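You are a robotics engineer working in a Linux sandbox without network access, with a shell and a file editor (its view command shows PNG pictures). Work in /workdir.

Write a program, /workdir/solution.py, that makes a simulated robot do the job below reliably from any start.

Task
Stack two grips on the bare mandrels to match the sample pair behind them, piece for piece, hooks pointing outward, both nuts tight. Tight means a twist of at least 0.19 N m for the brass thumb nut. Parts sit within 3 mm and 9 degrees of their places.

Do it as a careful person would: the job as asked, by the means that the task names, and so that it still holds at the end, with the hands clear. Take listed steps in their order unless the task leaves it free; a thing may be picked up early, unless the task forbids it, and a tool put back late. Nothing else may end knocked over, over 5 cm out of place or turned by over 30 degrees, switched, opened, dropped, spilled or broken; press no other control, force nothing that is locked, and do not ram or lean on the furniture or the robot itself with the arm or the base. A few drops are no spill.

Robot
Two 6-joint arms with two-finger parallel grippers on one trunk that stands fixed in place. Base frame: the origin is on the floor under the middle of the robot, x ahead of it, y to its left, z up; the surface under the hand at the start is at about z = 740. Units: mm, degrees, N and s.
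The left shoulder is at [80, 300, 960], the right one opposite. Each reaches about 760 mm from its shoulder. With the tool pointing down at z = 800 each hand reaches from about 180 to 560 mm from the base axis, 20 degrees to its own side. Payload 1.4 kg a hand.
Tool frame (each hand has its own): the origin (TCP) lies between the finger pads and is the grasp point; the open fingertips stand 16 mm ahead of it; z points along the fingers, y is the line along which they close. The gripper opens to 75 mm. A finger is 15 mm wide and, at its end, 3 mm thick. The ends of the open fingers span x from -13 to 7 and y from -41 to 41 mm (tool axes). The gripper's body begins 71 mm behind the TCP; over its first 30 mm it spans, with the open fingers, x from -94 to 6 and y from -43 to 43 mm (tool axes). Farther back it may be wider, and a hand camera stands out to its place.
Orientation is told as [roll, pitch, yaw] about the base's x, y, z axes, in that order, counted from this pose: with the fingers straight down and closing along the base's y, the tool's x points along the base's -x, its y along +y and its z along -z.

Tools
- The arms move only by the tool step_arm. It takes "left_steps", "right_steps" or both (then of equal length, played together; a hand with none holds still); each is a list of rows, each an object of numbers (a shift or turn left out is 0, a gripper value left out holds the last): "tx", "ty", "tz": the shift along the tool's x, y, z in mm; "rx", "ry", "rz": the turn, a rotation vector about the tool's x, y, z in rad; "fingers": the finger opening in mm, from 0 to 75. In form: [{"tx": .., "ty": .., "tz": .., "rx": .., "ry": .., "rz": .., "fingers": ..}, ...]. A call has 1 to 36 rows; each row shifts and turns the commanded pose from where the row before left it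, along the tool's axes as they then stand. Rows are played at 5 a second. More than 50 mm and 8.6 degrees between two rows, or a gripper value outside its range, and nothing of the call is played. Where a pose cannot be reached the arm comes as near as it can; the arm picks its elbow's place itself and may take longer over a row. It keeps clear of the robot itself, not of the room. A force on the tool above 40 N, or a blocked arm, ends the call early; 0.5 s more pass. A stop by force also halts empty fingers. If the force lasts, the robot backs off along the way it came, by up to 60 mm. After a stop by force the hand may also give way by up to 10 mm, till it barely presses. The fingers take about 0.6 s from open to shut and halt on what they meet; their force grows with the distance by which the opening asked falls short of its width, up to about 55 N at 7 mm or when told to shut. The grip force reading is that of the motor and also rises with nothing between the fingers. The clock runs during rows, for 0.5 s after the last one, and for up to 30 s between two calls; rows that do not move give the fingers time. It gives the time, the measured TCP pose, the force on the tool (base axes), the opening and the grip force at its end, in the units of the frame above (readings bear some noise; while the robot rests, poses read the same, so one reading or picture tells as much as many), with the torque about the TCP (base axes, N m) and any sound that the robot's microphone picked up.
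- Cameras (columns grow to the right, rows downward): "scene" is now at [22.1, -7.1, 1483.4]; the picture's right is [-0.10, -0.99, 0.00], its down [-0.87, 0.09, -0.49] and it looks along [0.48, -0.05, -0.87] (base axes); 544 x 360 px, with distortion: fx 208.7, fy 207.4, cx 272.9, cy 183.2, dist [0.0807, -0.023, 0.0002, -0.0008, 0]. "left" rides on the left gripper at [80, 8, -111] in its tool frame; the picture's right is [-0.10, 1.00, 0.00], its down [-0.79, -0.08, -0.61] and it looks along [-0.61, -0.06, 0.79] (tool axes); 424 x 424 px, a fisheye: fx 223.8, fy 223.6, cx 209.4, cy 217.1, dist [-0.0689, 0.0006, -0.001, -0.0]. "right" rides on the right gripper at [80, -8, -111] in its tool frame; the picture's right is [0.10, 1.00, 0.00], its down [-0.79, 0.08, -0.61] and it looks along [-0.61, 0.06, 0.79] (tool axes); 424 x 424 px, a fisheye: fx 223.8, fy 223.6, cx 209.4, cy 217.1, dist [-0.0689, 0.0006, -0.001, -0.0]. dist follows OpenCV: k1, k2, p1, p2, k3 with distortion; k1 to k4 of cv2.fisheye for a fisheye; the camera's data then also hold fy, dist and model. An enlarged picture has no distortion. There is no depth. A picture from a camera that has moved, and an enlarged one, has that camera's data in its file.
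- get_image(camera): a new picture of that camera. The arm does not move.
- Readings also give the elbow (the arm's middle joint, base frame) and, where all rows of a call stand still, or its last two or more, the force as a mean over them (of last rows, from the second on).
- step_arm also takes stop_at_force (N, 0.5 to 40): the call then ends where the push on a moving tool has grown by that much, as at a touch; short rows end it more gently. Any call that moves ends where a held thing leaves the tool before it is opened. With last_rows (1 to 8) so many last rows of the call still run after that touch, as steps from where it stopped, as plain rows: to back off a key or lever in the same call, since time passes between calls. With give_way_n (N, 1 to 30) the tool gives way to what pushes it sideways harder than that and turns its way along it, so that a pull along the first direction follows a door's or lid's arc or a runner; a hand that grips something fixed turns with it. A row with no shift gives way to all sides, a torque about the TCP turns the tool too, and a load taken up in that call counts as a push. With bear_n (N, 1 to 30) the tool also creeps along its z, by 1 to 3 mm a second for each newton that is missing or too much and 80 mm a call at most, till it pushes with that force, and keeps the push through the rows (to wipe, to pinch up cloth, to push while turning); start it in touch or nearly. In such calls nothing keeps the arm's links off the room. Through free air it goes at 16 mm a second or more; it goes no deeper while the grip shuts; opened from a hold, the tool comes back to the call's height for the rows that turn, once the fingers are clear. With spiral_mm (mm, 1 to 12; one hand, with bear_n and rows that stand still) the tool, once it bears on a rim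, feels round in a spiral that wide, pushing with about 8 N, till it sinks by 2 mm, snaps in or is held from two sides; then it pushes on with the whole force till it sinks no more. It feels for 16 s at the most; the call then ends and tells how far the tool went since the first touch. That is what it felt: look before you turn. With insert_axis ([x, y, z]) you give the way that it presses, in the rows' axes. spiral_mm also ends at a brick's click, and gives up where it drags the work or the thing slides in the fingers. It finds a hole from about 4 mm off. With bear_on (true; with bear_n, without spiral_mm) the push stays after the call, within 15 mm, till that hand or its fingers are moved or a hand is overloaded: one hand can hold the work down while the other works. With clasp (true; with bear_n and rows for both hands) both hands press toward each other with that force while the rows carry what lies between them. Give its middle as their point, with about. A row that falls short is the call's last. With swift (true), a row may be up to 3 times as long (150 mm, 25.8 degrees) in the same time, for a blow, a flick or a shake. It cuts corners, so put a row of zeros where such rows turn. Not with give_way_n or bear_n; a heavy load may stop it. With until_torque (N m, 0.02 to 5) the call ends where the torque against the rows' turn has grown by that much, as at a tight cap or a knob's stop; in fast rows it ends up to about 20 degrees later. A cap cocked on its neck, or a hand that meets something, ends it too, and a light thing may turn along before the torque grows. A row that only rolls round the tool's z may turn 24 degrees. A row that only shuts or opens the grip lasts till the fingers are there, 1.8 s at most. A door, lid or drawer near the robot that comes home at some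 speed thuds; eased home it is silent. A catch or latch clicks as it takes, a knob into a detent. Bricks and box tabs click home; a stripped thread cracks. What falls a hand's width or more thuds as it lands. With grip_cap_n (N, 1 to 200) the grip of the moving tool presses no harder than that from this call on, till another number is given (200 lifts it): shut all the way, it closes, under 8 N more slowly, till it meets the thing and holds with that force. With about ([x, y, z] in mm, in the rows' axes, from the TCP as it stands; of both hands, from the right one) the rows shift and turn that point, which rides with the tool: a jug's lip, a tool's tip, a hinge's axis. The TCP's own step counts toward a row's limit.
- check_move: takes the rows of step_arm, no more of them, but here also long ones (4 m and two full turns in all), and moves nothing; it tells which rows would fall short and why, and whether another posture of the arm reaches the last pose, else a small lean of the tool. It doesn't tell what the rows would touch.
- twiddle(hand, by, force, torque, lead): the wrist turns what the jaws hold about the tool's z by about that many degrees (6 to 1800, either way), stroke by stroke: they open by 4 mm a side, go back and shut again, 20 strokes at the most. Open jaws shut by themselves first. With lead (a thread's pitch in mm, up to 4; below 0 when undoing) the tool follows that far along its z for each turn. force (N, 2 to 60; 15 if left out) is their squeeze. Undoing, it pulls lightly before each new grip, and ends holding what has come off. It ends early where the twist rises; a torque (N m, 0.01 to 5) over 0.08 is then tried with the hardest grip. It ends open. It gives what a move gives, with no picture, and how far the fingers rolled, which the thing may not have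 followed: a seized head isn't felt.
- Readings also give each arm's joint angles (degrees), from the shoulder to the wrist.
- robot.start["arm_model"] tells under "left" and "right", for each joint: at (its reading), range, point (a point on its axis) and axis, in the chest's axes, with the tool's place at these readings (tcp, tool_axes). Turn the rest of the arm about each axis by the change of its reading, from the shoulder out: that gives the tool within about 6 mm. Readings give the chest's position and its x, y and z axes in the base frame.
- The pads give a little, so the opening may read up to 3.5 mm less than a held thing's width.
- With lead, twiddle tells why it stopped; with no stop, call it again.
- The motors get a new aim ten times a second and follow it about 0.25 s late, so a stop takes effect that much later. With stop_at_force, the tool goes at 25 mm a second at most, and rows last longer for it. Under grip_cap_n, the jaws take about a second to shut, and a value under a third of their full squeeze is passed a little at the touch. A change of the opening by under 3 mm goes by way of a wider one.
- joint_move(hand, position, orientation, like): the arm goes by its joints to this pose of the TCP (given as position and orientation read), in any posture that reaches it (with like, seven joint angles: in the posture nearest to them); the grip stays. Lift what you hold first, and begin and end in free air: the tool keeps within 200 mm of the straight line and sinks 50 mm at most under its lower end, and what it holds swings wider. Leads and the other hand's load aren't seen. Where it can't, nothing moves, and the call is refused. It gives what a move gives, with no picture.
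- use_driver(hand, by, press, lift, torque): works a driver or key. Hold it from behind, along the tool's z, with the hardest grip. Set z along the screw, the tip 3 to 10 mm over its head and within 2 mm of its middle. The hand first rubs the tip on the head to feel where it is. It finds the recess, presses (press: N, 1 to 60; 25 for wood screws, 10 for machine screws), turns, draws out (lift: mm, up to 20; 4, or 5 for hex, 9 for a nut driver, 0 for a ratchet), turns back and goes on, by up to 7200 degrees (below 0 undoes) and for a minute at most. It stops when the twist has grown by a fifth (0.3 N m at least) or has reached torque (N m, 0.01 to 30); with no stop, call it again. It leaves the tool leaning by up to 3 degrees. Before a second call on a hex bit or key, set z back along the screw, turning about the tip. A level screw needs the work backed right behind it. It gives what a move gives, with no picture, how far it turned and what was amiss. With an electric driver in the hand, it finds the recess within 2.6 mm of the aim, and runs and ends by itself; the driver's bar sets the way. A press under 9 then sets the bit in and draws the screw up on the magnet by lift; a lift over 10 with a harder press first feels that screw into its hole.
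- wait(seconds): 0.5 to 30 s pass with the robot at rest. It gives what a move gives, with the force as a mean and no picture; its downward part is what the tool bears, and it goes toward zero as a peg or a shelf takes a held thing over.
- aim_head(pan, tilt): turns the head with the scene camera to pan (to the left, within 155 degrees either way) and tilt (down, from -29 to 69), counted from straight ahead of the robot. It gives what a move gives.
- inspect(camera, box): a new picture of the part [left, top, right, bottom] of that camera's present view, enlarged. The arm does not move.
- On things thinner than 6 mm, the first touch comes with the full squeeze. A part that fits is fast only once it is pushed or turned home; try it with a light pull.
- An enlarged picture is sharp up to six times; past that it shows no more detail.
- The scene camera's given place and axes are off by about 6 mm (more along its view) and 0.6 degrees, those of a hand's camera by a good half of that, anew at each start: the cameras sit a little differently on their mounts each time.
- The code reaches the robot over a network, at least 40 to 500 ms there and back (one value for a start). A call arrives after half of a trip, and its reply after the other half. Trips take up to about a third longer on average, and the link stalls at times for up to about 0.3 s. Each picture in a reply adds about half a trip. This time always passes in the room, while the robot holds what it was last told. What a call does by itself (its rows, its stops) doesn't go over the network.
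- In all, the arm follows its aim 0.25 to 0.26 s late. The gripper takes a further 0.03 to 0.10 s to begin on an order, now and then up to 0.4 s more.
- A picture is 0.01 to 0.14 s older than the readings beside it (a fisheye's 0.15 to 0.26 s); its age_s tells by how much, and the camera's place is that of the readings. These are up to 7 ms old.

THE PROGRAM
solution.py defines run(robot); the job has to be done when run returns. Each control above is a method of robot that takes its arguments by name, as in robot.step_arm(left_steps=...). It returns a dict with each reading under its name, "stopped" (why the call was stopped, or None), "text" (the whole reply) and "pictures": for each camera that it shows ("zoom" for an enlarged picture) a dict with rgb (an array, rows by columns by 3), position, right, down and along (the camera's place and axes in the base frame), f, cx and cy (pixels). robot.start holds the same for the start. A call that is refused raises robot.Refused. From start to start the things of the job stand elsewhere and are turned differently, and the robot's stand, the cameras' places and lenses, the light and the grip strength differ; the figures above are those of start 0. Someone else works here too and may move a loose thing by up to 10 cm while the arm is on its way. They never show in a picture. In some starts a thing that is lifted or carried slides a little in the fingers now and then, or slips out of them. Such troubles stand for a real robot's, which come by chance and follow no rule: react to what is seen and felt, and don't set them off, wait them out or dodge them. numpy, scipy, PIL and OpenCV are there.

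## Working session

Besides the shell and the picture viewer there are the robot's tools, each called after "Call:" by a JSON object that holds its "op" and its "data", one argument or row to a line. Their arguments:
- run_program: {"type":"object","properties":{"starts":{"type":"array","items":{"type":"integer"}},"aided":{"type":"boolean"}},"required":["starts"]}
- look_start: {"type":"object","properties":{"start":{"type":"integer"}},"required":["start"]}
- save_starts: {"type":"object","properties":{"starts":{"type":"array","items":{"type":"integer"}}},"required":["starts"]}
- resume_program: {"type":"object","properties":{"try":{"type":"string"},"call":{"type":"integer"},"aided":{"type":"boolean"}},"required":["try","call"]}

Start 0 reads:
t: 0.0
left_position: [310.0, 300.0, 1029.4]
left_orientation: [-0.3, -0.7, 0.1]
left_wrist_force: [0.3, -0.3, 0.4]
left_wrist_torque: [-0.03, -0.02, 0.03]
left_grip_width: 74.8
left_gripper_force: 0.1
left_joint angles: [-0.2, 5.1, 0.0, 87.8, 86.4, 89.7, -0.1]
left_elbow: [103.8, 299.8, 1223.4]
right_position: [298.3, -155.7, 1031.1]
right_orientation: [0.3, -0.8, 0.1]
right_wrist_force: [0.5, 0.0, -0.5]
right_wrist_torque: [0.0, -0.01, -0.01]
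right_grip_width: 75.0
right_gripper_force: 0.0
right_joint angles: [27.1, 10.2, 0.0, 81.6, 87.4, 90.1, 27.1]
right_elbow: [119.1, -271.9, 1218.5]
chest position: [-0.1, 0.1, 960.0]
chest axes: [[1.0, 0.0, 0.0], [0.0, 1.0, 0.0], [0.0, 0.0, 1.0]]
head pan, tilt: [-5.9, 60.9]
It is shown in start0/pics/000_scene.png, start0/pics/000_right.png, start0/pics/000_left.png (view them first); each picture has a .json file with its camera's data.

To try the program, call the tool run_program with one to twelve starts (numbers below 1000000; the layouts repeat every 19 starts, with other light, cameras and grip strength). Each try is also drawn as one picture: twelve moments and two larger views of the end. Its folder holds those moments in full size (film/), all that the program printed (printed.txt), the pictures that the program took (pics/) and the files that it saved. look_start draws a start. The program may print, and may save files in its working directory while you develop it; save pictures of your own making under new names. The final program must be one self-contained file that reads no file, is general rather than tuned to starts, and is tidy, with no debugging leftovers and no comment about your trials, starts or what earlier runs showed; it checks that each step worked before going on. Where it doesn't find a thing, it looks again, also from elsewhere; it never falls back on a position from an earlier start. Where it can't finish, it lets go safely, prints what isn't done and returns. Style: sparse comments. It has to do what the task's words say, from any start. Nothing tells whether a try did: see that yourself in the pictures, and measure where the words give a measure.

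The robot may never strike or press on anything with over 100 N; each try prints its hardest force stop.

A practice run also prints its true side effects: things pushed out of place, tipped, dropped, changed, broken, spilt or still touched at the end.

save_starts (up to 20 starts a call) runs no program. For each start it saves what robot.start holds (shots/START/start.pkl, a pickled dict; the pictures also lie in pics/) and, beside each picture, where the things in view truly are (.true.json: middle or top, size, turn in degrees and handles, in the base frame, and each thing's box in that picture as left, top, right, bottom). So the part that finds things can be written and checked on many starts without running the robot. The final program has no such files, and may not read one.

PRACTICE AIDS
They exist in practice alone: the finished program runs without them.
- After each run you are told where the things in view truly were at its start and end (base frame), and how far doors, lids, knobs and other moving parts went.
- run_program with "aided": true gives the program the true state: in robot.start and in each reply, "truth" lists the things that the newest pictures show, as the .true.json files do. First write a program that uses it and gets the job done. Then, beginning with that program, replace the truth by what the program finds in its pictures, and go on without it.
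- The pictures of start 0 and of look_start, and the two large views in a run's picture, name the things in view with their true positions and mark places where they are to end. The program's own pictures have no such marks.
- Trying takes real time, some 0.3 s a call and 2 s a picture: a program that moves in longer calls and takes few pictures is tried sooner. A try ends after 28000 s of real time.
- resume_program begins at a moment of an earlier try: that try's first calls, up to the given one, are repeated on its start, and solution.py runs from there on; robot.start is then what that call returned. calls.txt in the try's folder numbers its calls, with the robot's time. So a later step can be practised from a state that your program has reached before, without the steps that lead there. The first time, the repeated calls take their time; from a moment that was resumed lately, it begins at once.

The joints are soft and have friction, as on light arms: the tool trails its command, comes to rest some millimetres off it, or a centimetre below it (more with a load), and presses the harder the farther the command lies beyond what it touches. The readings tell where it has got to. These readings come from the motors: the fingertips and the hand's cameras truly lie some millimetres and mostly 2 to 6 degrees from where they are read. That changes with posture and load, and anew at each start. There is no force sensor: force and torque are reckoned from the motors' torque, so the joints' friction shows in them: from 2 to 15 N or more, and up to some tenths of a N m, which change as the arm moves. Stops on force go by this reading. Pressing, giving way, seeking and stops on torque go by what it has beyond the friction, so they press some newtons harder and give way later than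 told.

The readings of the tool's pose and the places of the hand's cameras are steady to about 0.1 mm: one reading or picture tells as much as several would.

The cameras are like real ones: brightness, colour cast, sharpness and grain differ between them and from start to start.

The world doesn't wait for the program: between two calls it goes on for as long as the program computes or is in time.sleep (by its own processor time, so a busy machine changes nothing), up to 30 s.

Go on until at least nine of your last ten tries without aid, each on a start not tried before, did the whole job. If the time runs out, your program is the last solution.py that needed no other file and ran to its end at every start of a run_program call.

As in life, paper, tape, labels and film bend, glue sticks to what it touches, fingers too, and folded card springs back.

```bash
cd /workdir; ls -laR . | head -50; cat start0/pics/*.json; nproc; free -g
```

```text
.:
total 16
drwxr-xr-x  4 agent agent 4096 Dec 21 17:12 .
drwxr-xr-x 22 root  root  4096 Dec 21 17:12 ..
drwxr-xr-x  2 agent agent 4096 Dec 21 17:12 pics
drwxr-xr-x  3 agent agent 4096 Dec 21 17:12 start0

./pics:
total 8
drwxr-xr-x 2 agent agent 4096 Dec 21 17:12 .
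drwxr-xr-x 4 agent agent 4096 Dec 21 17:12 ..

./start0:
total 12
drwxr-xr-x 3 agent agent 4096 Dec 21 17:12 .
drwxr-xr-x 4 agent agent 4096 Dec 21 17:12 ..
drwxr-xr-x 2 agent agent 4096 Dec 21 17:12 pics

./start0/pics:
total 740
drwxr-xr-x 2 agent agent   4096 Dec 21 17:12 .
drwxr-xr-x 3 agent agent   4096 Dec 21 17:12 ..
-rw-r--r-- 1 agent agent    272 Jan  1  1970 000_left.json
-rw-r--r-- 1 agent agent 235997 Jan  1  1970 000_left.png
-rw-r--r-- 1 agent agent    271 Jan  1  1970 000_right.json
-rw-r--r-- 1 agent agent 238240 Jan  1  1970 000_right.png
-rw-r--r-- 1 agent agent    273 Jan  1  1970 000_scene.json
-rw-r--r-- 1 agent agent 255431 Jan  1  1970 000_scene.png
{"position": [227.7, 308.7, 1140.1], "right": [0.0958, 0.9954, -0.0052], "down": [0.7794, -0.0718, 0.6224], "along": [0.6191, -0.0636, -0.7828], "f": 223.8, "cx": 209.4, "cy": 217.1, "fy": 223.6, "dist": [-0.0689, 0.0006, -0.001, -0.0], "model": "fisheye", "age_s": 0.164}{"position": [216.9, -163.5, 1141.4], "right": [-0.0989, 0.9951, 0.0031], "down": [0.7785, 0.0755, 0.6232], "along": [0.6199, 0.0641, -0.7821], "f": 223.8, "cx": 209.4, "cy": 217.1, "fy": 223.6, "dist": [-0.0689, 0.0006, -0.001, -0.0], "model": "fisheye", "age_s": 0.221}{"position": [22.1, -7.1, 1483.4], "right": [-0.1035, -0.9946, 0.0], "down": [-0.8694, 0.0905, -0.4857], "along": [0.4831, -0.0503, -0.8741], "f": 208.7, "cx": 272.9, "cy": 183.2, "fy": 207.4, "dist": [0.0807, -0.023, 0.0002, -0.0008, 0], "model": "radial", "age_s": 0.034}2
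               total        used        free      shared  buff/cache   available
Mem:               3           0           3           0           0           3
Swap:              0           0           0
```

View /workdir/start0/pics/000_scene.png

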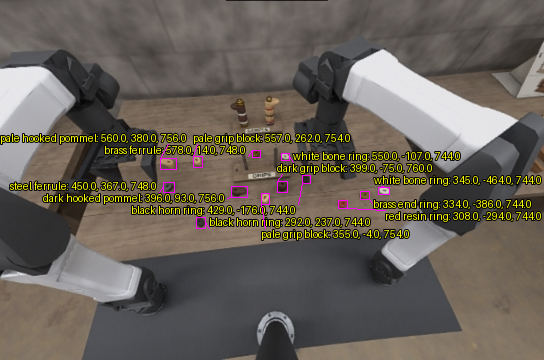

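View /workdir/start0/pics/000_right.png

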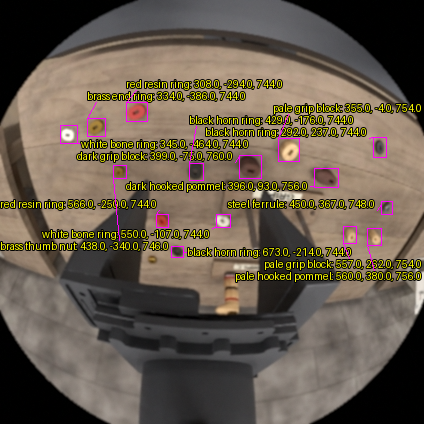

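View /workdir/start0/pics/000_left.png

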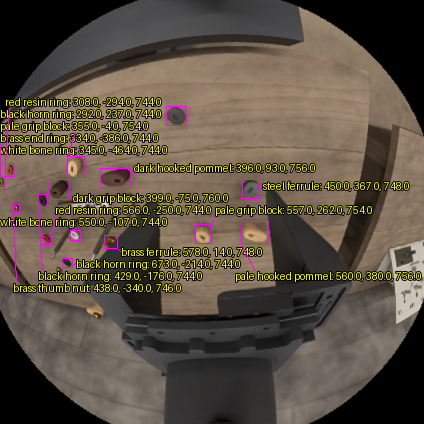

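Call:
{"op": "save_starts", "data": {
  "starts": [0,1,2,3,4,5,6,7,8,9,10,11,12,13,14,15,16,17,18]
}}

```text
shots/0: start.pkl, pics/000_scene.true.json, pics/000_right.true.json, pics/000_left.true.json
shots/1: start.pkl, pics/000_scene.true.json, pics/000_right.true.json, pics/000_left.true.json
shots/2: start.pkl, pics/000_scene.true.json, pics/000_right.true.json, pics/000_left.true.json
shots/3: start.pkl, pics/000_scene.true.json, pics/000_right.true.json, pics/000_left.true.json
shots/4: start.pkl, pics/000_scene.true.json, pics/000_right.true.json, pics/000_left.true.json
shots/5: start.pkl, pics/000_scene.true.json, pics/000_right.true.json, pics/000_left.true.json
shots/6: start.pkl, pics/000_scene.true.json, pics/000_right.true.json, pics/000_left.true.json
shots/7: start.pkl, pics/000_scene.true.json, pics/000_right.true.json, pics/000_left.true.json
shots/8: start.pkl, pics/000_scene.true.json, pics/000_right.true.json, pics/000_left.true.json
shots/9: start.pkl, pics/000_scene.true.json, pics/000_right.true.json, pics/000_left.true.json
shots/10: start.pkl, pics/000_scene.true.json, pics/000_right.true.json, pics/000_left.true.json
shots/11: start.pkl, pics/000_scene.true.json, pics/000_right.true.json, pics/000_left.true.json
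shots/12: start.pkl, pics/000_scene.true.json, pics/000_right.true.json, pics/000_left.true.json
shots/13: start.pkl, pics/000_scene.true.json, pics/000_right.true.json, pics/000_left.true.json
shots/14: start.pkl, pics/000_scene.true.json, pics/000_right.true.json, pics/000_left.true.json
shots/15: start.pkl, pics/000_scene.true.json, pics/000_right.true.json, pics/000_left.true.json
shots/16: start.pkl, pics/000_scene.true.json, pics/000_right.true.json, pics/000_left.true.json
shots/17: start.pkl, pics/000_scene.true.json, pics/000_right.true.json, pics/000_left.true.json
shots/18: start.pkl, pics/000_scene.true.json, pics/000_right.true.json, pics/000_left.true.json
```

Call:
{"op": "look_start", "data": {
  "start": 1
}}

```text
t: 0.0
left_position: [265.8, 293.3, 1029.2]
left_orientation: [0.3, 0.1, 0.1]
left_wrist_force: [0.1, 0.3, 0.3]
left_wrist_torque: [-0.02, 0.02, -0.01]
left_grip_width: 74.9
left_gripper_force: 0.0
left_joint angles: [1.8, -3.9, 0.0, 97.1, 86.8, 90.3, 1.9]
left_elbow: [59.2, 300.2, 1224.2]
right_position: [399.6, -302.2, 883.0]
right_orientation: [-0.3, -0.4, 0.0]
right_wrist_force: [0.3, 0.2, 0.1]
right_wrist_torque: [0.0, 0.01, 0.03]
right_grip_width: 74.9
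right_gripper_force: 0.0
right_joint angles: [-0.2, 27.0, 0.0, 93.2, 59.4, 90.3, -0.2]
right_elbow: [199.4, -298.7, 1198.0]
chest position: [-0.1, 0.0, 960.0]
chest axes: [[1.0, 0.0, 0.0], [0.0, 1.0, 0.0], [0.0, 0.0, 1.0]]
head pan, tilt: [28.1, 58.5]
pictures: runs/002_start1/pics/000_scene.png, runs/002_start1/pics/000_right.png, runs/002_start1/pics/000_left.png
```

```bash
cd /workdir; ls shots/0 shots/0/pics; python3 -c "
import json
for c in ['scene','left','right']:
    d=json.load(open('shots/0/pics/000_%s.true.json'%c))
    print(c, type(d))
    if isinstance(d,dict):
        for k,v in d.items(): print(k, v)
    else:
        for v in d: print(v)
"; python3 -c "
import pickle
d=pickle.load(open('shots/0/start.pkl','rb'))
for k,v in d.items():
    if k!='pictures': print(k,':',v)
for k,v in d['pictures'].items():
    print(k,{a:(b if a!='rgb' else b.shape) for a,b in v.items()})
"; python3 --version; pip list 2>/dev/null
```

```text
shots/0:
pics
start.pkl

shots/0/pics:
000_left.json
000_left.png
000_left.true.json
000_right.json
000_right.png
000_right.true.json
000_scene.json
000_scene.png
000_scene.true.json
scene <class 'dict'>
time_s 0.0
things [{'name': 'brass ferrule', 'centre': [578.0, 14.0, 748.0], 'size': [36.0, 28.0, 16.0], 'yaw': 123.0, 'tilt': 0, 'foot_top_z': [740.0, 756.0], 'box': [252, 150, 260, 157]}, {'name': 'black horn ring', 'centre': [673.0, -214.0, 744.0], 'size': [36.0, 28.0, 8.0], 'yaw': -156.0, 'tilt': 0, 'foot_top_z': [740.0, 748.0]}, {'name': 'white bone ring', 'centre': [550.0, -107.0, 744.0], 'size': [36.0, 28.0, 8.0], 'yaw': 37.0, 'tilt': 0, 'foot_top_z': [740.0, 748.0], 'box': [281, 153, 289, 160]}, {'name': 'dark grip block', 'centre': [399.0, -75.0, 760.0], 'size': [40.0, 32.0, 40.0], 'yaw': 84.0, 'tilt': 0, 'foot_top_z': [740.0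, 780.0], 'box': [277, 181, 287, 192]}, {'name': 'white bone ring', 'centre': [345.0, -464.0, 744.0], 'size': [36.0, 28.0, 8.0], 'yaw': 78.0, 'tilt': 0, 'foot_top_z': [740.0, 748.0], 'box': [378, 187, 389, 194]}, {'name': 'black horn ring', 'centre': [292.0, 237.0, 744.0], 'size': [36.0, 28.0, 8.0], 'yaw': -147.0, 'tilt': 0, 'foot_top_z': [740.0, 748.0], 'box': [196, 217, 205, 228]}, {'name': 'dark hooked pommel', 'centre': [396.0, 93.0, 756.0], 'size': [61.0, 30.0, 32.0], 'yaw': -99.0, 'tilt': 0, 'foot_top_z': [740.0, 772.0], 'box': [231, 186, 247, 197]}, {'name': 'brass end ring', 'centre': [334.0, -386.0, 744.0], 'size': [36.0, 28.0, 8.0], 'yaw': -64.0, 'tilt': 0, 'foot_top_z': [740.0, 748.0], 'box': [360, 191, 369, 199]}, {'name': 'steel ferrule', 'centre': [450.0, 367.0, 748.0], 'size': [36.0, 28.0, 16.0], 'yaw': -29.0, 'tilt': 0, 'foot_top_z': [740.0, 756.0], 'box': [163, 182, 174, 192]}, {'name': 'red resin ring', 'centre': [566.0, -250.0, 744.0], 'size': [36.0, 28.0, 8.0], 'yaw': 12.0, 'tilt': 0, 'foot_top_z': [740.0, 748.0]}, {'name': 'pale grip block', 'centre': [557.0, 262.0, 754.0], 'size': [38.0, 30.0, 28.0], 'yaw': -148.0, 'tilt': 0, 'foot_top_z': [740.0, 768.0], 'box': [193, 156, 202, 167]}, {'name': 'black horn ring', 'centre': [429.0, -176.0, 744.0], 'size': [36.0, 28.0, 8.0], 'yaw': 177.0, 'tilt': 0, 'foot_top_z': [740.0, 748.0], 'box': [302, 175, 310, 183]}, {'name': 'pale grip block', 'centre': [355.0, -4.0, 754.0], 'size': [38.0, 30.0, 28.0], 'yaw': 156.0, 'tilt': 0, 'foot_top_z': [740.0, 768.0], 'box': [261, 193, 269, 204]}, {'name': 'red resin ring', 'centre': [308.0, -294.0, 744.0], 'size': [36.0, 28.0, 8.0], 'yaw': 115.0, 'tilt': 0, 'foot_top_z': [740.0, 748.0], 'box': [338, 200, 347, 208]}, {'name': 'pale hooked pommel', 'centre': [560.0, 380.0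, 756.0], 'size': [61.0, 30.0, 32.0], 'yaw': 64.0, 'tilt': 0, 'foot_top_z': [740.0, 772.0], 'box': [160, 158, 176, 169]}, {'name': 'brass thumb nut', 'centre': [438.0, -340.0, 746.0], 'size': [25.0, 25.0, 12.0], 'yaw': 30.0, 'tilt': 0, 'foot_top_z': [740.0, 752.0]}]
left <class 'dict'>
time_s 0.0
things [{'name': 'brass ferrule', 'centre': [578.0, 14.0, 748.0], 'size': [36.0, 28.0, 16.0], 'yaw': 123.0, 'tilt': 0, 'foot_top_z': [740.0, 756.0], 'box': [104, 235, 117, 248]}, {'name': 'black horn ring', 'centre': [673.0, -214.0, 744.0], 'size': [36.0, 28.0, 8.0], 'yaw': -156.0, 'tilt': 0, 'foot_top_z': [740.0, 748.0], 'box': [62, 258, 72, 267]}, {'name': 'white bone ring', 'centre': [550.0, -107.0, 744.0], 'size': [36.0, 28.0, 8.0], 'yaw': 37.0, 'tilt': 0, 'foot_top_z': [740.0, 748.0], 'box': [70, 230, 80, 240]}, {'name': 'dark grip block', 'centre': [399.0, -75.0, 760.0], 'size': [40.0, 32.0, 40.0], 'yaw': 84.0, 'tilt': 0, 'foot_top_z': [740.0, 780.0], 'box': [49, 179, 69, 199]}, {'name': 'white bone ring', 'centre': [345.0, -464.0, 744.0], 'size': [36.0, 28.0, 8.0], 'yaw': 78.0, 'tilt': 0, 'foot_top_z': [740.0, 748.0], 'box': [-10, 184, -3, 194]}, {'name': 'black horn ring', 'centre': [292.0, 237.0, 744.0], 'size': [36.0, 28.0, 8.0], 'yaw': -147.0, 'tilt': 0, 'foot_top_z': [740.0, 748.0], 'box': [166, 106, 186, 125]}, {'name': 'dark hooked pommel', 'centre': [396.0, 93.0, 756.0], 'size': [61.0, 30.0, 32.0], 'yaw': -99.0, 'tilt': 0, 'foot_top_z': [740.0, 772.0], 'box': [100, 168, 130, 187]}, {'name': 'brass end ring', 'centre': [334.0, -386.0, 744.0], 'size': [36.0, 28.0, 8.0], 'yaw': -64.0, 'tilt': 0, 'foot_top_z': [740.0, 748.0], 'box': [-3, 177, 4, 189]}, {'name': 'steel ferrule', 'centre': [450.0, 367.0, 748.0], 'size': [36.0, 28.0, 16.0], 'yaw': -29.0, 'tilt': 0, 'foot_top_z':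 [740.0, 756.0], 'box': [242, 179, 259, 198]}, {'name': 'red resin ring', 'centre': [566.0, -250.0, 744.0], 'size': [36.0, 28.0, 8.0], 'yaw': 12.0, 'tilt': 0, 'foot_top_z': [740.0, 748.0], 'box': [42, 233, 51, 244]}, {'name': 'pale grip block', 'centre': [557.0, 262.0, 754.0], 'size': [38.0, 30.0, 28.0], 'yaw': -148.0, 'tilt': 0, 'foot_top_z': [740.0, 768.0], 'box': [195, 224, 211, 243]}, {'name': 'black horn ring', 'centre': [429.0, -176.0, 744.0], 'size': [36.0, 28.0, 8.0], 'yaw': 177.0, 'tilt': 0, 'foot_top_z': [740.0, 748.0], 'box': [38, 194, 47, 207]}, {'name': 'pale grip block', 'centre': [355.0, -4.0, 754.0], 'size': [38.0, 30.0, 28.0], 'yaw': 156.0, 'tilt': 0, 'foot_top_z': [740.0, 768.0], 'box': [67, 156, 84, 177]}, {'name': 'red resin ring', 'centre': [308.0, -294.0, 744.0], 'size': [36.0, 28.0, 8.0], 'yaw': 115.0, 'tilt': 0, 'foot_top_z': [740.0, 748.0], 'box': [5, 163, 14, 176]}, {'name': 'pale hooked pommel', 'centre': [560.0, 380.0, 756.0], 'size': [61.0, 30.0, 32.0], 'yaw': 64.0, 'tilt': 0, 'foot_top_z': [740.0, 772.0], 'box': [241, 221, 268, 243]}, {'name': 'brass thumb nut', 'centre': [438.0, -340.0, 746.0], 'size': [25.0, 25.0, 12.0], 'yaw': 30.0, 'tilt': 0, 'foot_top_z': [740.0, 752.0], 'box': [13, 204, 19, 212]}]
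right <class 'dict'>
time_s 0.0
things [{'name': 'brass ferrule', 'centre': [578.0, 14.0, 748.0], 'size': [36.0, 28.0, 16.0], 'yaw': 123.0, 'tilt': 0, 'foot_top_z': [740.0, 756.0]}, {'name': 'black horn ring', 'centre': [673.0, -214.0, 744.0], 'size': [36.0, 28.0, 8.0], 'yaw': -156.0, 'tilt': 0, 'foot_top_z': [740.0, 748.0], 'box': [171, 246, 183, 257]}, {'name': 'white bone ring', 'centre': [550.0, -107.0, 744.0], 'size': [36.0, 28.0, 8.0], 'yaw': 37.0, 'tilt': 0, 'foot_top_z': [740.0, 748.0], 'box': [216, 214, 230, 227]}, {'name': 'dark grip block', 'centre': [399.0, -75.0, 760.0], 'size': [40.0, 32.0, 40.0], 'yaw': 84.0, 'tilt': 0, 'foot_top_z': [740.0, 780.0], 'box': [239, 155, 261, 178]}, {'name': 'white bone ring', 'centre': [345.0, -464.0, 744.0], 'size': [36.0, 28.0, 8.0], 'yaw': 78.0, 'tilt': 0, 'foot_top_z': [740.0, 748.0], 'box': [60, 125, 77, 143]}, {'name': 'black horn ring', 'centre': [292.0, 237.0, 744.0], 'size': [36.0, 28.0, 8.0], 'yaw': -147.0, 'tilt': 0, 'foot_top_z': [740.0, 748.0], 'box': [373, 137, 386, 157]}, {'name': 'dark hooked pommel', 'centre': [396.0, 93.0, 756.0], 'size': [61.0, 30.0, 32.0], 'yaw': -99.0, 'tilt': 0, 'foot_top_z': [740.0, 772.0], 'box': [314, 168, 338, 187]}, {'name': 'brass end ring', 'centre': [334.0, -386.0, 744.0], 'size': [36.0, 28.0, 8.0], 'yaw': -64.0, 'tilt': 0, 'foot_top_z': [740.0, 748.0], 'box': [87, 118, 105, 136]}, {'name': 'steel ferrule', 'centre': [450.0, 367.0, 748.0], 'size': [36.0, 28.0, 16.0], 'yaw': -29.0, 'tilt': 0, 'foot_top_z': [740.0, 756.0], 'box': [381, 201, 392, 214]}, {'name': 'red resin ring', 'centre': [566.0, -250.0, 744.0], 'size': [36.0, 28.0, 8.0], 'yaw': 12.0, 'tilt': 0, 'foot_top_z': [740.0, 748.0], 'box': [156, 214, 168, 227]}, {'name': 'pale grip block', 'centre': [557.0, 262.0, 754.0],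 'size': [38.0, 30.0, 28.0], 'yaw': -148.0, 'tilt': 0, 'foot_top_z': [740.0, 768.0], 'box': [343, 226, 356, 243]}, {'name': 'black horn ring', 'centre': [429.0, -176.0, 744.0], 'size': [36.0, 28.0, 8.0], 'yaw': 177.0, 'tilt': 0, 'foot_top_z': [740.0, 748.0], 'box': [189, 163, 203, 180]}, {'name': 'pale grip block', 'centre': [355.0, -4.0, 754.0], 'size': [38.0, 30.0, 28.0], 'yaw': 156.0, 'tilt': 0, 'foot_top_z': [740.0, 768.0], 'box': [278, 138, 299, 161]}, {'name': 'red resin ring', 'centre': [308.0, -294.0, 744.0], 'size': [36.0, 28.0, 8.0], 'yaw': 115.0, 'tilt': 0, 'foot_top_z': [740.0, 748.0], 'box': [126, 102, 147, 121]}, {'name': 'pale hooked pommel', 'centre': [560.0, 380.0, 756.0], 'size': [61.0, 30.0, 32.0], 'yaw': 64.0, 'tilt': 0, 'foot_top_z': [740.0, 772.0], 'box': [367, 228, 381, 245]}, {'name': 'brass thumb nut', 'centre': [438.0, -340.0, 746.0], 'size': [25.0, 25.0, 12.0], 'yaw': 30.0, 'tilt': 0, 'foot_top_z': [740.0, 752.0], 'box': [113, 165, 126, 178]}]
stopped : None
text : t: 0.0
left_position: [310.0, 300.0, 1029.4]
left_orientation: [-0.3, -0.7, 0.1]
left_wrist_force: [0.3, -0.3, 0.4]
left_wrist_torque: [-0.03, -0.02, 0.03]
left_grip_width: 74.8
left_gripper_force: 0.1
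left_joint angles: [-0.2, 5.1, 0.0, 87.8, 86.4, 89.7, -0.1]
left_elbow: [103.8, 299.8, 1223.4]
right_position: [298.3, -155.7, 1031.1]
right_orientation: [0.3, -0.8, 0.1]
right_wrist_force: [0.5, 0.0, -0.5]
right_wrist_torque: [0.0, -0.01, -0.01]
right_grip_width: 75.0
right_gripper_force: 0.0
right_joint angles: [27.1, 10.2, 0.0, 81.6, 87.4, 90.1, 27.1]
right_elbow: [119.1, -271.9, 1218.5]
chest position: [-0.1, 0.1, 960.0]
chest axes: [[1.0, 0.0, 0.0], [0.0, 1.0, 0.0], [0.0, 0.0, 1.0]]
head pan, tilt: [-5.9, 60.9]
t : 0.0
left_position : [310.0, 300.0, 1029.4]
left_orientation : [-0.3, -0.7, 0.1]
left_wrist_force : [0.3, -0.3, 0.4]
left_wrist_torque : [-0.03, -0.02, 0.03]
left_grip_width : 74.8
left_gripper_force : 0.1
left_joint angles : [-0.2, 5.1, 0.0, 87.8, 86.4, 89.7, -0.1]
left_elbow : [103.8, 299.8, 1223.4]
right_position : [298.3, -155.7, 1031.1]
right_orientation : [0.3, -0.8, 0.1]
right_wrist_force : [0.5, 0.0, -0.5]
right_wrist_torque : [0.0, -0.01, -0.01]
right_grip_width : 75.0
right_gripper_force : 0.0
right_joint angles : [27.1, 10.2, 0.0, 81.6, 87.4, 90.1, 27.1]
right_elbow : [119.1, -271.9, 1218.5]
chest position : [-0.1, 0.1, 960.0]
chest axes : [[1.0, 0.0, 0.0], [0.0, 1.0, 0.0], [0.0, 0.0, 1.0]]
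head pan, tilt : [-5.9, 60.9]
arm_model : {'left': {'at': [-0.19, 5.1, 0.0, 87.82, 86.38, 89.65, -0.12], 'range': [[-148.0, 173.0], [-88.0, 118.0], [0.0, 0.0], [2.0, 175.0], [-88.0, 88.0], [2.0, 178.0], [-118.0, 118.0]], 'point': [[60.0, 300.0, -40.9], [80.0, 300.0, 0.0], [80.0, 300.0, 0.0], [103.5, 300.1, 263.0], [351.2, 300.9, 310.4], [391.6, 301.1, 236.9], [352.5, 300.7, 201.1]], 'axis': [[0.0, 0.0, -1.0], [-0.0032, 1.0, 0.0], [0.0, 0.0, 0.0], [-0.0032, 1.0, 0.0], [-0.0032, 1.0, 0.0], [0.9999, 0.0032, 0.0122], [-0.0123, 0.006, 0.9999]], 'slides': [False, False, False, False, False, False, False], 'tcp': [310.2, 299.9, 69.6], 'tool_axes': [[-0.9999, -0.0012, -0.0122], [-0.0011, 1.0, -0.006], [0.0123, -0.006, -0.9999]]}, 'right': {'at': [27.14, 10.23, 0.0, 81.58, 87.38, 90.12, 27.09], 'range': [[-148.0, 173.0], [-88.0, 118.0], [0.0, 0.0], [2.0, 175.0], [-88.0, 88.0], [2.0, 178.0], [-118.0, 118.0]], 'point': [[60.0, -300.0, -40.9], [77.8, -290.9, 0.0], [77.8, -290.9, 0.0], [119.5, -269.5, 259.8], [339.1, -156.9, 312.0], [375.2, -138.4, 238.6], [340.5, -156.3, 202.7]], 'axis': [[0.0, 0.0, 1.0], [-0.4562, 0.8899, 0.0], [0.0, 0.0, 0.0], [-0.4562, 0.8899, 0.0], [-0.4562, 0.8899, 0.0], [-0.8898, -0.4562, -0.0142], [0.0136, 0.0046, -0.9999]], 'slides': [False, False, False, False, False, False, False], 'tcp': [298.3, -155.7, 71.2], 'tool_axes': [[-0.9999, -0.0009, -0.0136], [-0.001, 1.0, 0.0046], [0.0136, 0.0046, -0.9999]]}}
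scene {'position': array([  22.1,   -7.1, 1483.4]), 'right': array([-0.1035, -0.9946,  0.    ]), 'down': array([-0.8694,  0.0905, -0.4857]), 'along': array([ 0.4831, -0.0503, -0.8741]), 'f': 208.7, 'cx': 272.9, 'cy': 183.2, 'fy': 207.4, 'dist': array([ 0.0807, -0.023 ,  0.0002, -0.0008,  0.    ]), 'model': 'radial', 'age_s': 0.034, 'rgb': (360, 544, 3)}
right {'position': array([ 216.9, -163.5, 1141.4]), 'right': array([-0.0989,  0.9951,  0.0031]), 'down': array([0.7785, 0.0755, 0.6232]), 'along': array([ 0.6199,  0.0641, -0.7821]), 'f': 223.8, 'cx': 209.4, 'cy': 217.1, 'fy': 223.6, 'dist': array([-0.0689,  0.0006, -0.001 , -0.    ]), 'model': 'fisheye', 'age_s': 0.221, 'rgb': (424, 424, 3)}
left {'position': array([ 227.7,  308.7, 1140.1]), 'right': array([ 0.0958,  0.9954, -0.0052]), 'down': array([ 0.7794, -0.0718,  0.6224]), 'along': array([ 0.6191, -0.0636, -0.7828]), 'f': 223.8, 'cx': 209.4, 'cy': 217.1, 'fy': 223.6, 'dist': array([-0.0689,  0.0006, -0.001 , -0.    ]), 'model': 'fisheye', 'age_s': 0.164, 'rgb': (424, 424, 3)}
Python 3.13.15
```

View /workdir/runs/002_start1/pics/000_scene.png

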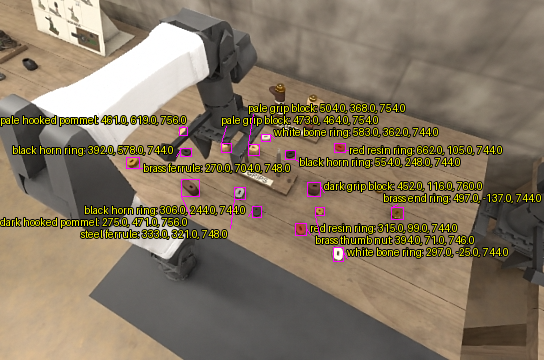

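```bash
cd /workdir; python3 -c "
import json,pickle
for s in range(19):
    th={}
    for c in ['scene','left','right']:
        d=json.load(open('shots/%d/pics/000_%s.true.json'%(s,c)))
        for t in d['things']:
            th[(t['name'],tuple(t['centre']))]=t
    st=pickle.load(open('shots/%d/start.pkl'%s,'rb'))
    print('=====',s,len(th),st['left_position'],st['right_position'],st['head pan, tilt'], st['pictures']['scene']['f'],st['pictures']['left']['f'],st['pictures']['right']['f'],st['pictures']['scene']['position'])
    print('; '.join('%s %d,%d,%d %s'%(k[0],*k[1],'' if s>0 and 0 else int(th[k]['yaw'])) for k in sorted(th)))
"; python3 -c "
import numpy, scipy, cv2, PIL; print(numpy.__version__, scipy.__version__, cv2.__version__, PIL.__version__)
try:
    import matplotlib; print('mpl')
except Exception as e: print(e)
try:
    import torch; print('torch')
except Exception as e: print(e)
try:
    import sklearn; print('sk')
except Exception as e: print(e)
"; which gcc g++ cc
```

```text
===== 0 16 [310.0, 300.0, 1029.4] [298.3, -155.7, 1031.1] [-5.9, 60.9] 208.7 223.8 223.8 [  22.1   -7.1 1483.4]
black horn ring 292,237,744 -147; black horn ring 429,-176,744 177; black horn ring 673,-214,744 -156; brass end ring 334,-386,744 -64; brass ferrule 578,14,748 123; brass thumb nut 438,-340,746 30; dark grip block 399,-75,760 84; dark hooked pommel 396,93,756 -99; pale grip block 355,-4,754 156; pale grip block 557,262,754 -148; pale hooked pommel 560,380,756 64; red resin ring 308,-294,744 115; red resin ring 566,-250,744 12; steel ferrule 450,367,748 -29; white bone ring 345,-464,744 78; white bone ring 550,-107,744 37
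===== 1 16 [265.8, 293.3, 1029.2] [399.6, -302.2, 883.0] [28.1, 58.5] 263.0 223.8 223.8 [  16.9   33.6 1486.3]
black horn ring 306,244,744 35; black horn ring 392,578,744 -92; black horn ring 554,248,744 -39; brass end ring 497,-137,744 -12; brass ferrule 270,704,748 173; brass thumb nut 394,71,746 -91; dark grip block 452,116,760 105; dark hooked pommel 275,471,756 80; pale grip block 473,464,754 3; pale grip block 504,368,754 -92; pale hooked pommel 461,619,756 145; red resin ring 315,99,744 42; red resin ring 662,105,744 80; steel ferrule 333,321,748 -172; white bone ring 297,-25,744 -166; white bone ring 583,362,744 -55
===== 2 16 [254.0, 104.8, 1029.5] [298.8, -147.8, 1028.6] [-6.9, 59.0] 273.3 223.8 223.8 [  24.3   -8.4 1485.7]
black horn ring 315,-231,744 -107; black horn ring 476,335,744 -24; black horn ring 595,-192,744 175; brass end ring 634,-388,744 97; brass ferrule 493,-150,748 10; brass thumb nut 415,-385,746 -103; dark grip block 413,7,760 10; dark hooked pommel 358,270,756 -157; pale grip block 531,254,754 -19; pale grip block 575,-62,754 -177; pale hooked pommel 561,177,756 -115; red resin ring 299,-114,744 179; red resin ring 600,22,744 -95; steel ferrule 351,-5,748 -73; white bone ring 487,175,744 -179; white bone ring 650,-128,744 69
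===== 3 16 [248.6, 482.2, 1028.5] [399.9, -300.4, 880.6] [-10.9, 68.6] 259.8 223.8 223.8 [  11.3  -11.  1475. ]
black horn ring 491,394,744 149; black horn ring 598,-328,744 -4; black horn ring 607,-96,744 -43; brass end ring 702,-253,744 25; brass ferrule 480,327,748 -134; brass thumb nut 508,-199,746 -52; dark grip block 311,-324,760 -66; dark hooked pommel 355,148,756 -78; pale grip block 557,325,754 101; pale grip block 640,235,754 53; pale hooked pommel 559,158,756 43; red resin ring 386,17,744 23; red resin ring 585,34,744 -46; steel ferrule 626,348,748 -33; white bone ring 260,-137,744 -91; white bone ring 287,253,744 -46
===== 4 16 [295.3, 154.5, 1029.7] [260.0, -463.5, 1027.7] [-13.0, 53.6] 257.5 223.8 223.8 [  29.   -17.3 1492.6]
black horn ring 570,146,744 -118; black horn ring 597,-72,744 -33; black horn ring 630,-145,744 124; brass end ring 501,-97,744 175; brass ferrule 641,139,748 -162; brass thumb nut 538,-345,746 -71; dark grip block 548,-264,760 -50; dark hooked pommel 357,146,756 148; pale grip block 397,307,754 -20; pale grip block 438,199,754 3; pale hooked pommel 626,241,756 60; red resin ring 336,-338,744 112; red resin ring 550,71,744 -175; steel ferrule 615,507,748 -14; white bone ring 417,-9,744 -11; white bone ring 486,277,744 124
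===== 5 16 [254.3, 97.4, 1029.7] [268.5, -456.8, 1028.1] [14.6, 52.4] 217.0 223.8 223.8 [  29.8   19.8 1494.4]
black horn ring 359,-261,744 -22; black horn ring 459,-186,744 -77; black horn ring 552,63,744 168; brass end ring 551,-150,744 115; brass ferrule 328,225,748 -109; brass thumb nut 592,-358,746 156; dark grip block 544,-226,760 51; dark hooked pommel 740,324,756 -89; pale grip block 281,6,754 -2; pale grip block 525,136,754 101; pale hooked pommel 625,63,756 -8; red resin ring 360,9,744 18; red resin ring 514,-383,744 175; steel ferrule 392,72,748 113; white bone ring 417,393,744 66; white bone ring 657,-157,744 143
===== 6 16 [306.3, 298.0, 1029.0] [294.5, -262.8, 1029.3] [-4.1, 57.9] 271.0 223.8 223.8 [  25.9   -5.2 1487.1]
black horn ring 534,-214,744 72; black horn ring 650,-16,744 137; black horn ring 735,189,744 -133; brass end ring 501,-453,744 -49; brass ferrule 584,-97,748 147; brass thumb nut 474,-324,746 -129; dark grip block 408,-378,760 87; dark hooked pommel 447,312,756 -75; pale grip block 329,64,754 -152; pale grip block 400,-156,754 -41; pale hooked pommel 513,235,756 157; red resin ring 357,-70,744 -175; red resin ring 723,-284,744 47; steel ferrule 555,-27,748 -43; white bone ring 385,-226,744 106; white bone ring 493,104,744 -60
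===== 7 16 [313.5, 241.6, 1029.4] [400.0, -302.7, 883.5] [9.0, 60.2] 203.1 223.8 223.8 [  22.5   10.9 1484.2]
black horn ring 474,-33,744 -48; black horn ring 520,472,744 25; black horn ring 604,51,744 -141; brass end ring 400,23,744 32; brass ferrule 555,349,748 -10; brass thumb nut 601,-141,746 61; dark grip block 341,-209,760 15; dark hooked pommel 364,263,756 -172; pale grip block 347,402,754 10; pale grip block 678,335,754 61; pale hooked pommel 374,493,756 -139; red resin ring 364,-83,744 158; red resin ring 368,159,744 115; steel ferrule 552,287,748 -57; white bone ring 544,-108,744 38; white bone ring 571,208,744 126
===== 8 16 [268.2, 453.4, 1027.4] [254.9, -470.6, 1027.2] [-4.9, 49.4] 218.9 223.8 223.8 [  35.1   -6.9 1498.4]
black horn ring 558,-434,744 31; black horn ring 640,354,744 39; black horn ring 674,-156,744 64; brass end ring 417,-258,744 89; brass ferrule 470,172,748 29; brass thumb nut 531,-229,746 47; dark grip block 360,-209,760 176; dark hooked pommel 643,190,756 -85; pale grip block 321,241,754 68; pale grip block 387,69,754 79; pale hooked pommel 568,144,756 -100; red resin ring 371,-152,744 -159; red resin ring 381,-372,744 -131; steel ferrule 568,269,748 -41; white bone ring 307,-90,744 -168; white bone ring 573,-22,744 67
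===== 9 16 [307.2, 298.4, 1028.7] [232.7, -490.0, 1029.2] [-4.1, 60.3] 267.9 223.8 223.8 [  23.1   -5.  1484.2]
black horn ring 426,246,744 48; black horn ring 594,-515,744 65; black horn ring 601,-33,744 -176; brass end ring 478,-217,744 -38; brass ferrule 295,302,748 -137; brass thumb nut 459,-315,746 96; dark grip block 772,-269,760 18; dark hooked pommel 418,116,756 -143; pale grip block 405,-179,754 -168; pale grip block 631,201,754 113; pale hooked pommel 540,258,756 -158; red resin ring 334,-95,744 -114; red resin ring 546,-183,744 18; steel ferrule 545,141,748 157; white bone ring 349,235,744 -15; white bone ring 376,-255,744 -176
===== 10 16 [269.9, 453.6, 1027.3] [252.2, -106.6, 1029.7] [0.2, 60.6] 209.2 223.8 223.8 [2.2800e+01 2.0000e-01 1.4837e+03]
black horn ring 461,296,744 -8; black horn ring 567,-236,744 108; black horn ring 613,-22,744 21; brass end ring 290,-262,744 -39; brass ferrule 599,227,748 -68; brass thumb nut 644,-279,746 -122; dark grip block 334,-76,760 -10; dark hooked pommel 422,70,756 77; pale grip block 455,180,754 0; pale grip block 543,370,754 5; pale hooked pommel 283,261,756 22; red resin ring 530,-349,744 -105; red resin ring 580,68,744 -177; steel ferrule 682,239,748 68; white bone ring 350,171,744 106; white bone ring 462,-228,744 -94
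===== 11 16 [311.1, 300.0, 1029.2] [287.9, -170.2, 1029.6] [1.6, 58.4] 206.7 223.8 223.8 [  25.5    2.  1486.5]
black horn ring 477,404,744 -163; black horn ring 547,147,744 -160; black horn ring 595,-467,744 17; brass end ring 546,42,744 90; brass ferrule 435,330,748 167; brass thumb nut 601,-238,746 -85; dark grip block 413,-274,760 -174; dark hooked pommel 565,-112,756 109; pale grip block 402,96,754 11; pale grip block 759,259,754 -115; pale hooked pommel 428,193,756 12; red resin ring 350,-394,744 57; red resin ring 397,-117,744 -92; steel ferrule 586,273,748 52; white bone ring 362,-43,744 180; white bone ring 533,-231,744 100
===== 12 16 [306.9, 301.9, 1031.1] [290.1, -168.8, 1031.2] [3.7, 60.1] 227.9 223.8 223.8 [  23.2    4.5 1484.3]
black horn ring 393,444,744 -30; black horn ring 401,-454,744 175; black horn ring 418,-143,744 -164; brass end ring 716,-270,744 -118; brass ferrule 376,9,748 -68; brass thumb nut 421,-221,746 -97; dark grip block 342,-230,760 -179; dark hooked pommel 311,73,756 77; pale grip block 314,328,754 31; pale grip block 448,335,754 -132; pale hooked pommel 491,178,756 51; red resin ring 421,-74,744 -62; red resin ring 525,-278,744 -143; steel ferrule 595,218,748 74; white bone ring 430,-325,744 113; white bone ring 578,72,744 -170
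===== 13 16 [291.6, 165.6, 1029.3] [278.0, -442.3, 1027.0] [1.0, 57.6] 243.2 223.8 223.8 [2.6500e+01 1.3000e+00 1.4874e+03]
black horn ring 381,54,744 106; black horn ring 443,-155,744 172; black horn ring 460,218,744 -116; brass end ring 777,-189,744 -53; brass ferrule 649,405,748 123; brass thumb nut 633,-263,746 -2; dark grip block 626,-88,760 2; dark hooked pommel 509,435,756 -55; pale grip block 469,283,754 145; pale grip block 540,172,754 119; pale hooked pommel 604,281,756 165; red resin ring 350,-262,744 -59; red resin ring 472,-284,744 48; steel ferrule 406,254,748 1; white bone ring 426,356,744 -10; white bone ring 498,-475,744 61
===== 14 16 [266.6, 458.3, 1027.3] [257.0, -468.3, 1027.6] [11.2, 61.6] 255.9 223.8 223.8 [  20.3   13.  1482.6]
black horn ring 387,-74,744 37; black horn ring 476,-237,744 29; black horn ring 534,515,744 -104; brass end ring 547,134,744 -117; brass ferrule 388,285,748 166; brass thumb nut 634,-251,746 -92; dark grip block 376,-252,760 131; dark hooked pommel 610,-97,756 -141; pale grip block 353,437,754 82; pale grip block 741,248,754 117; pale hooked pommel 514,363,756 -101; red resin ring 485,-88,744 68; red resin ring 507,-410,744 60; steel ferrule 374,78,748 -71; white bone ring 335,-153,744 -118; white bone ring 609,101,744 -157
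===== 15 16 [258.3, 85.7, 1029.1] [231.4, -494.8, 1028.6] [-5.6, 59.0] 260.2 223.8 223.8 [  24.4   -6.9 1485.6]
black horn ring 295,151,744 -40; black horn ring 595,-173,744 -60; black horn ring 644,-56,744 -123; brass end ring 514,-367,744 9; brass ferrule 435,409,748 -97; brass thumb nut 700,-345,746 -85; dark grip block 450,-291,760 -178; dark hooked pommel 502,158,756 -28; pale grip block 375,123,754 -44; pale grip block 411,-45,754 -127; pale hooked pommel 431,347,756 -170; red resin ring 300,-396,744 164; red resin ring 383,-255,744 21; steel ferrule 503,254,748 108; white bone ring 350,-100,744 105; white bone ring 554,-259,744 -95
===== 16 16 [271.0, 194.4, 1029.3] [399.2, -300.5, 883.7] [12.5, 61.1] 232.6 223.8 223.8 [  20.5   14.7 1483.1]
black horn ring 346,104,744 44; black horn ring 400,285,744 -35; black horn ring 417,194,744 139; brass end ring 493,-148,744 -161; brass ferrule 542,451,748 -128; brass thumb nut 382,-282,746 -97; dark grip block 388,-39,760 38; dark hooked pommel 376,553,756 178; pale grip block 334,355,754 143; pale grip block 546,283,754 -173; pale hooked pommel 489,360,756 -89; red resin ring 307,-91,744 -39; red resin ring 512,-68,744 -101; steel ferrule 413,106,748 108; white bone ring 602,-265,744 146; white bone ring 618,24,744 108
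===== 17 16 [250.6, 106.7, 1030.3] [294.3, -156.3, 1029.6] [10.7, 61.0] 221.2 223.8 223.8 [  21.2   12.6 1483.3]
black horn ring 294,-196,744 163; black horn ring 631,158,744 161; black horn ring 707,226,744 97; brass end ring 720,-226,744 155; brass ferrule 270,164,748 -7; brass thumb nut 575,-238,746 -61; dark grip block 596,-333,760 31; dark hooked pommel 555,138,756 83; pale grip block 465,482,754 81; pale grip block 560,328,754 -63; pale hooked pommel 573,243,756 -132; red resin ring 456,-196,744 -29; red resin ring 518,-119,744 -70; steel ferrule 449,390,748 -144; white bone ring 403,-56,744 52; white bone ring 564,22,744 -14
===== 18 16 [251.4, 111.3, 1029.3] [255.2, -468.4, 1026.7] [-2.6, 59.1] 201.5 223.8 223.8 [  24.6   -3.2 1485.6]
black horn ring 270,-413,744 -129; black horn ring 405,153,744 141; black horn ring 537,-489,744 -52; brass end ring 460,-235,744 -173; brass ferrule 710,229,748 -144; brass thumb nut 466,-349,746 36; dark grip block 601,-125,760 141; dark hooked pommel 290,290,756 -102; pale grip block 391,28,754 40; pale grip block 583,132,754 -178; pale hooked pommel 564,-45,756 -56; red resin ring 418,-143,744 -172; red resin ring 618,73,744 -58; steel ferrule 468,321,748 -114; white bone ring 377,-222,744 -104; white bone ring 531,225,744 -61
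2.3.5 1.16.1 4.12.0 12.3.0
No module named 'matplotlib'
No module named 'torch'
No module named 'sklearn'which: no gcc in (/usr/local/sbin:/usr/local/bin:/usr/sbin:/usr/bin:/sbin:/bin)
which: no g++ in (/usr/local/sbin:/usr/local/bin:/usr/sbin:/usr/bin:/sbin:/bin)
which: no cc in (/usr/local/sbin:/usr/local/bin:/usr/sbin:/usr/bin:/sbin:/bin)
```

```bash
cd /workdir; cat > solution.py <<'EOF'
import numpy as np
def run(robot):
    s = robot.start
    print(s.get("truth"))
    for box in ([220,80,310,140],[220,120,310,190],[150,140,270,230],[270,140,400,230]):
        r = robot.inspect(camera="scene", box=box)
        print(r["text"])
        print({k:(v if k!='rgb' else v.shape) for k,v in r["pictures"]["zoom"].items()})
    r = robot.inspect(camera="right", box=[150,180,290,320])
    print(r["text"])
    print({k:(v if k!='rgb' else v.shape) for k,v in r["pictures"]["zoom"].items()})
    print(r.keys())
    r = robot.get_image(camera="left")
    print(r["text"])
    r = robot.step_arm(left_steps=[{"tz": 10}])
    print(r["text"], r.keys(), r["pictures"].keys())
    r = robot.aim_head(pan=0, tilt=50)
    print(r["text"], r.keys(), r["pictures"].keys())
    print(dir(robot))
EOF
```

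```text
(no output)
```

Call:
{"op": "run_program", "data": {
  "starts": [0],
  "aided": true
}}

```text
start 0: the program ran to its end; ended at 3 s after 8 calls; force stops 0; side effects: none; picture: runs/003_start0/film.png
truly, at the start (base frame, mm): brass ferrule middle [578.0, 14.0, 748.0], turned 123.0 degrees; black horn ring middle [673.0, -214.0, 744.0], turned -156.0 degrees; white bone ring middle [550.0, -107.0, 744.0], turned 37.0 degrees; dark grip block middle [399.0, -75.0, 760.0], turned 84.0 degrees; white bone ring middle [345.0, -464.0, 744.0], turned 78.0 degrees; black horn ring middle [292.0, 237.0, 744.0], turned -147.0 degrees; dark hooked pommel middle [396.0, 93.0, 756.0], turned -99.0 degrees; brass end ring middle [334.0, -386.0, 744.0], turned -64.0 degrees; steel ferrule middle [450.0, 367.0, 748.0], turned -29.0 degrees; red resin ring middle [566.0, -250.0, 744.0], turned 12.0 degrees; pale grip block middle [557.0, 262.0, 754.0], turned -148.0 degrees; black horn ring middle [429.0, -176.0, 744.0], turned 177.0 degrees; pale grip block middle [355.0, -4.0, 754.0], turned 156.0 degrees; red resin ring middle [308.0, -294.0, 744.0], turned 115.0 degrees; pale hooked pommel middle [560.0, 380.0, 756.0], turned 64.0 degrees; brass thumb nut middle [438.0, -340.0, 746.0], turned 30.0 degrees
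truly, at the end (base frame, mm): brass ferrule middle [578.0, 14.0, 748.0], turned 123.0 degrees; black horn ring middle [673.0, -214.0, 744.0], turned -156.0 degrees; white bone ring middle [550.0, -107.0, 744.0], turned 37.0 degrees; dark grip block middle [399.0, -75.0, 760.0], turned 84.0 degrees; white bone ring middle [345.0, -464.0, 744.0], turned 78.0 degrees; black horn ring middle [292.0, 237.0, 744.0], turned -147.0 degrees; dark hooked pommel middle [396.0, 93.0, 756.0], turned -99.0 degrees; brass end ring middle [334.0, -386.0, 744.0], turned -64.0 degrees; steel ferrule middle [450.0, 367.0, 748.0], turned -29.0 degrees; red resin ring middle [566.0, -250.0, 744.0], turned 12.0 degrees; pale grip block middle [557.0, 262.0, 754.0], turned -148.0 degrees; black horn ring middle [429.0, -176.0, 744.0], turned 177.0 degrees; pale grip block middle [355.0, -4.0, 754.0], turned 156.0 degrees; red resin ring middle [308.0, -294.0, 744.0], turned 115.0 degrees; pale hooked pommel middle [560.0, 380.0, 756.0], turned 64.0 degrees; brass thumb nut middle [438.0, -340.0, 746.0], turned 30.0 degrees
ce: [1.1, 0.5, -0.8]
right_wrist_torque: [-0.02, -0.01, 0.01]
right_grip_width: 75.0
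right_gripper_force: 0.0
right_joint angles: [27.1, 10.2, 0.0, 81.6, 87.4, 90.1, 27.1]
right_elbow: [119.1, -271.9, 1218.5]
left joints allow a turn about the tool's z of: [120.0, -120.0]
chest position: [-0.1, 0.1, 960.0]
chest axes: [[1.0, 0.0, 0.0], [0.0, 1.0, 0.0], [0.0, 0.0, 1.0]]
head pan, tilt: [-5.9, 60.9] dict_keys(['stopped', 'text', 't', 'left_position', 'left_orientation', 'left_wrist_force', 'left_wrist_torque', 'left_grip_width', 'left_gripper_force', 'left_joint angles', 'left_elbow', 'right_position', 'right_orientation', 'right_wrist_force', 'right_wrist_torque', 'right_grip_width', 'right_gripper_force', 'right_joint angles', 'right_elbow', "left joints allow a turn about the tool's z of", 'chest position', 'chest axes', 'head pan, tilt', 'truth', 'pictures']) dict_keys([])
t: 2.9
left_position: [309.6, 299.8, 1019.3]
left_orientation: [-0.4, -0.2, 0.1]
left_wrist_force: [0.5, 0.6, 1.6]
left_wrist_torque: [-0.05, 0.05, 0.0]
left_grip_width: 74.8
left_gripper_force: 0.1
left_joint angles: [-0.2, 5.0, 0.0, 90.4, 84.4, 89.6, -0.1]
left_elbow: [103.8, 299.8, 1223.4]
right_position: [298.4, -155.8, 1031.1]
right_orientation: [0.3, -0.8, 0.0]
right_wrist_force: [0.6, 0.6, -0.1]
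right_wrist_torque: [0.02, 0.0, 0.01]
right_grip_width: 75.0
right_gripper_force: 0.0
right_joint angles: [27.1, 10.2, 0.0, 81.6, 87.4, 90.1, 27.1]
right_elbow: [119.1, -271.9, 1218.5]
chest position: [-0.1, 0.1, 960.0]
chest axes: [[1.0, 0.0, 0.0], [0.0, 1.0, 0.0], [0.0, 0.0, 1.0]]
head pan, tilt: [0.1, 50.1] dict_keys(['stopped', 'text', 't', 'left_position', 'left_orientation', 'left_wrist_force', 'left_wrist_torque', 'left_grip_width', 'left_gripper_force', 'left_joint angles', 'left_elbow', 'right_position', 'right_orientation', 'right_wrist_force', 'right_wrist_torque', 'right_grip_width', 'right_gripper_force', 'right_joint angles', 'right_elbow', 'chest position', 'chest axes', 'head pan, tilt', 'truth', 'pictures']) dict_keys([])
['Refused', '__class__', '__delattr__', '__dict__', '__dir__', '__doc__', '__eq__', '__firstlineno__', '__format__', '__ge__', '__getattr__', '__getattribute__', '__getstate__', '__gt__', '__hash__', '__init__', '__init_subclass__', '__le__', '__lt__', '__module__', '__ne__', '__new__', '__reduce__', '__reduce_ex__', '__repr__', '__setattr__', '__sizeof__', '__static_attributes__', '__str__', '__subclasshook__', '__weakref__', '_answer', '_n', 'start']
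```

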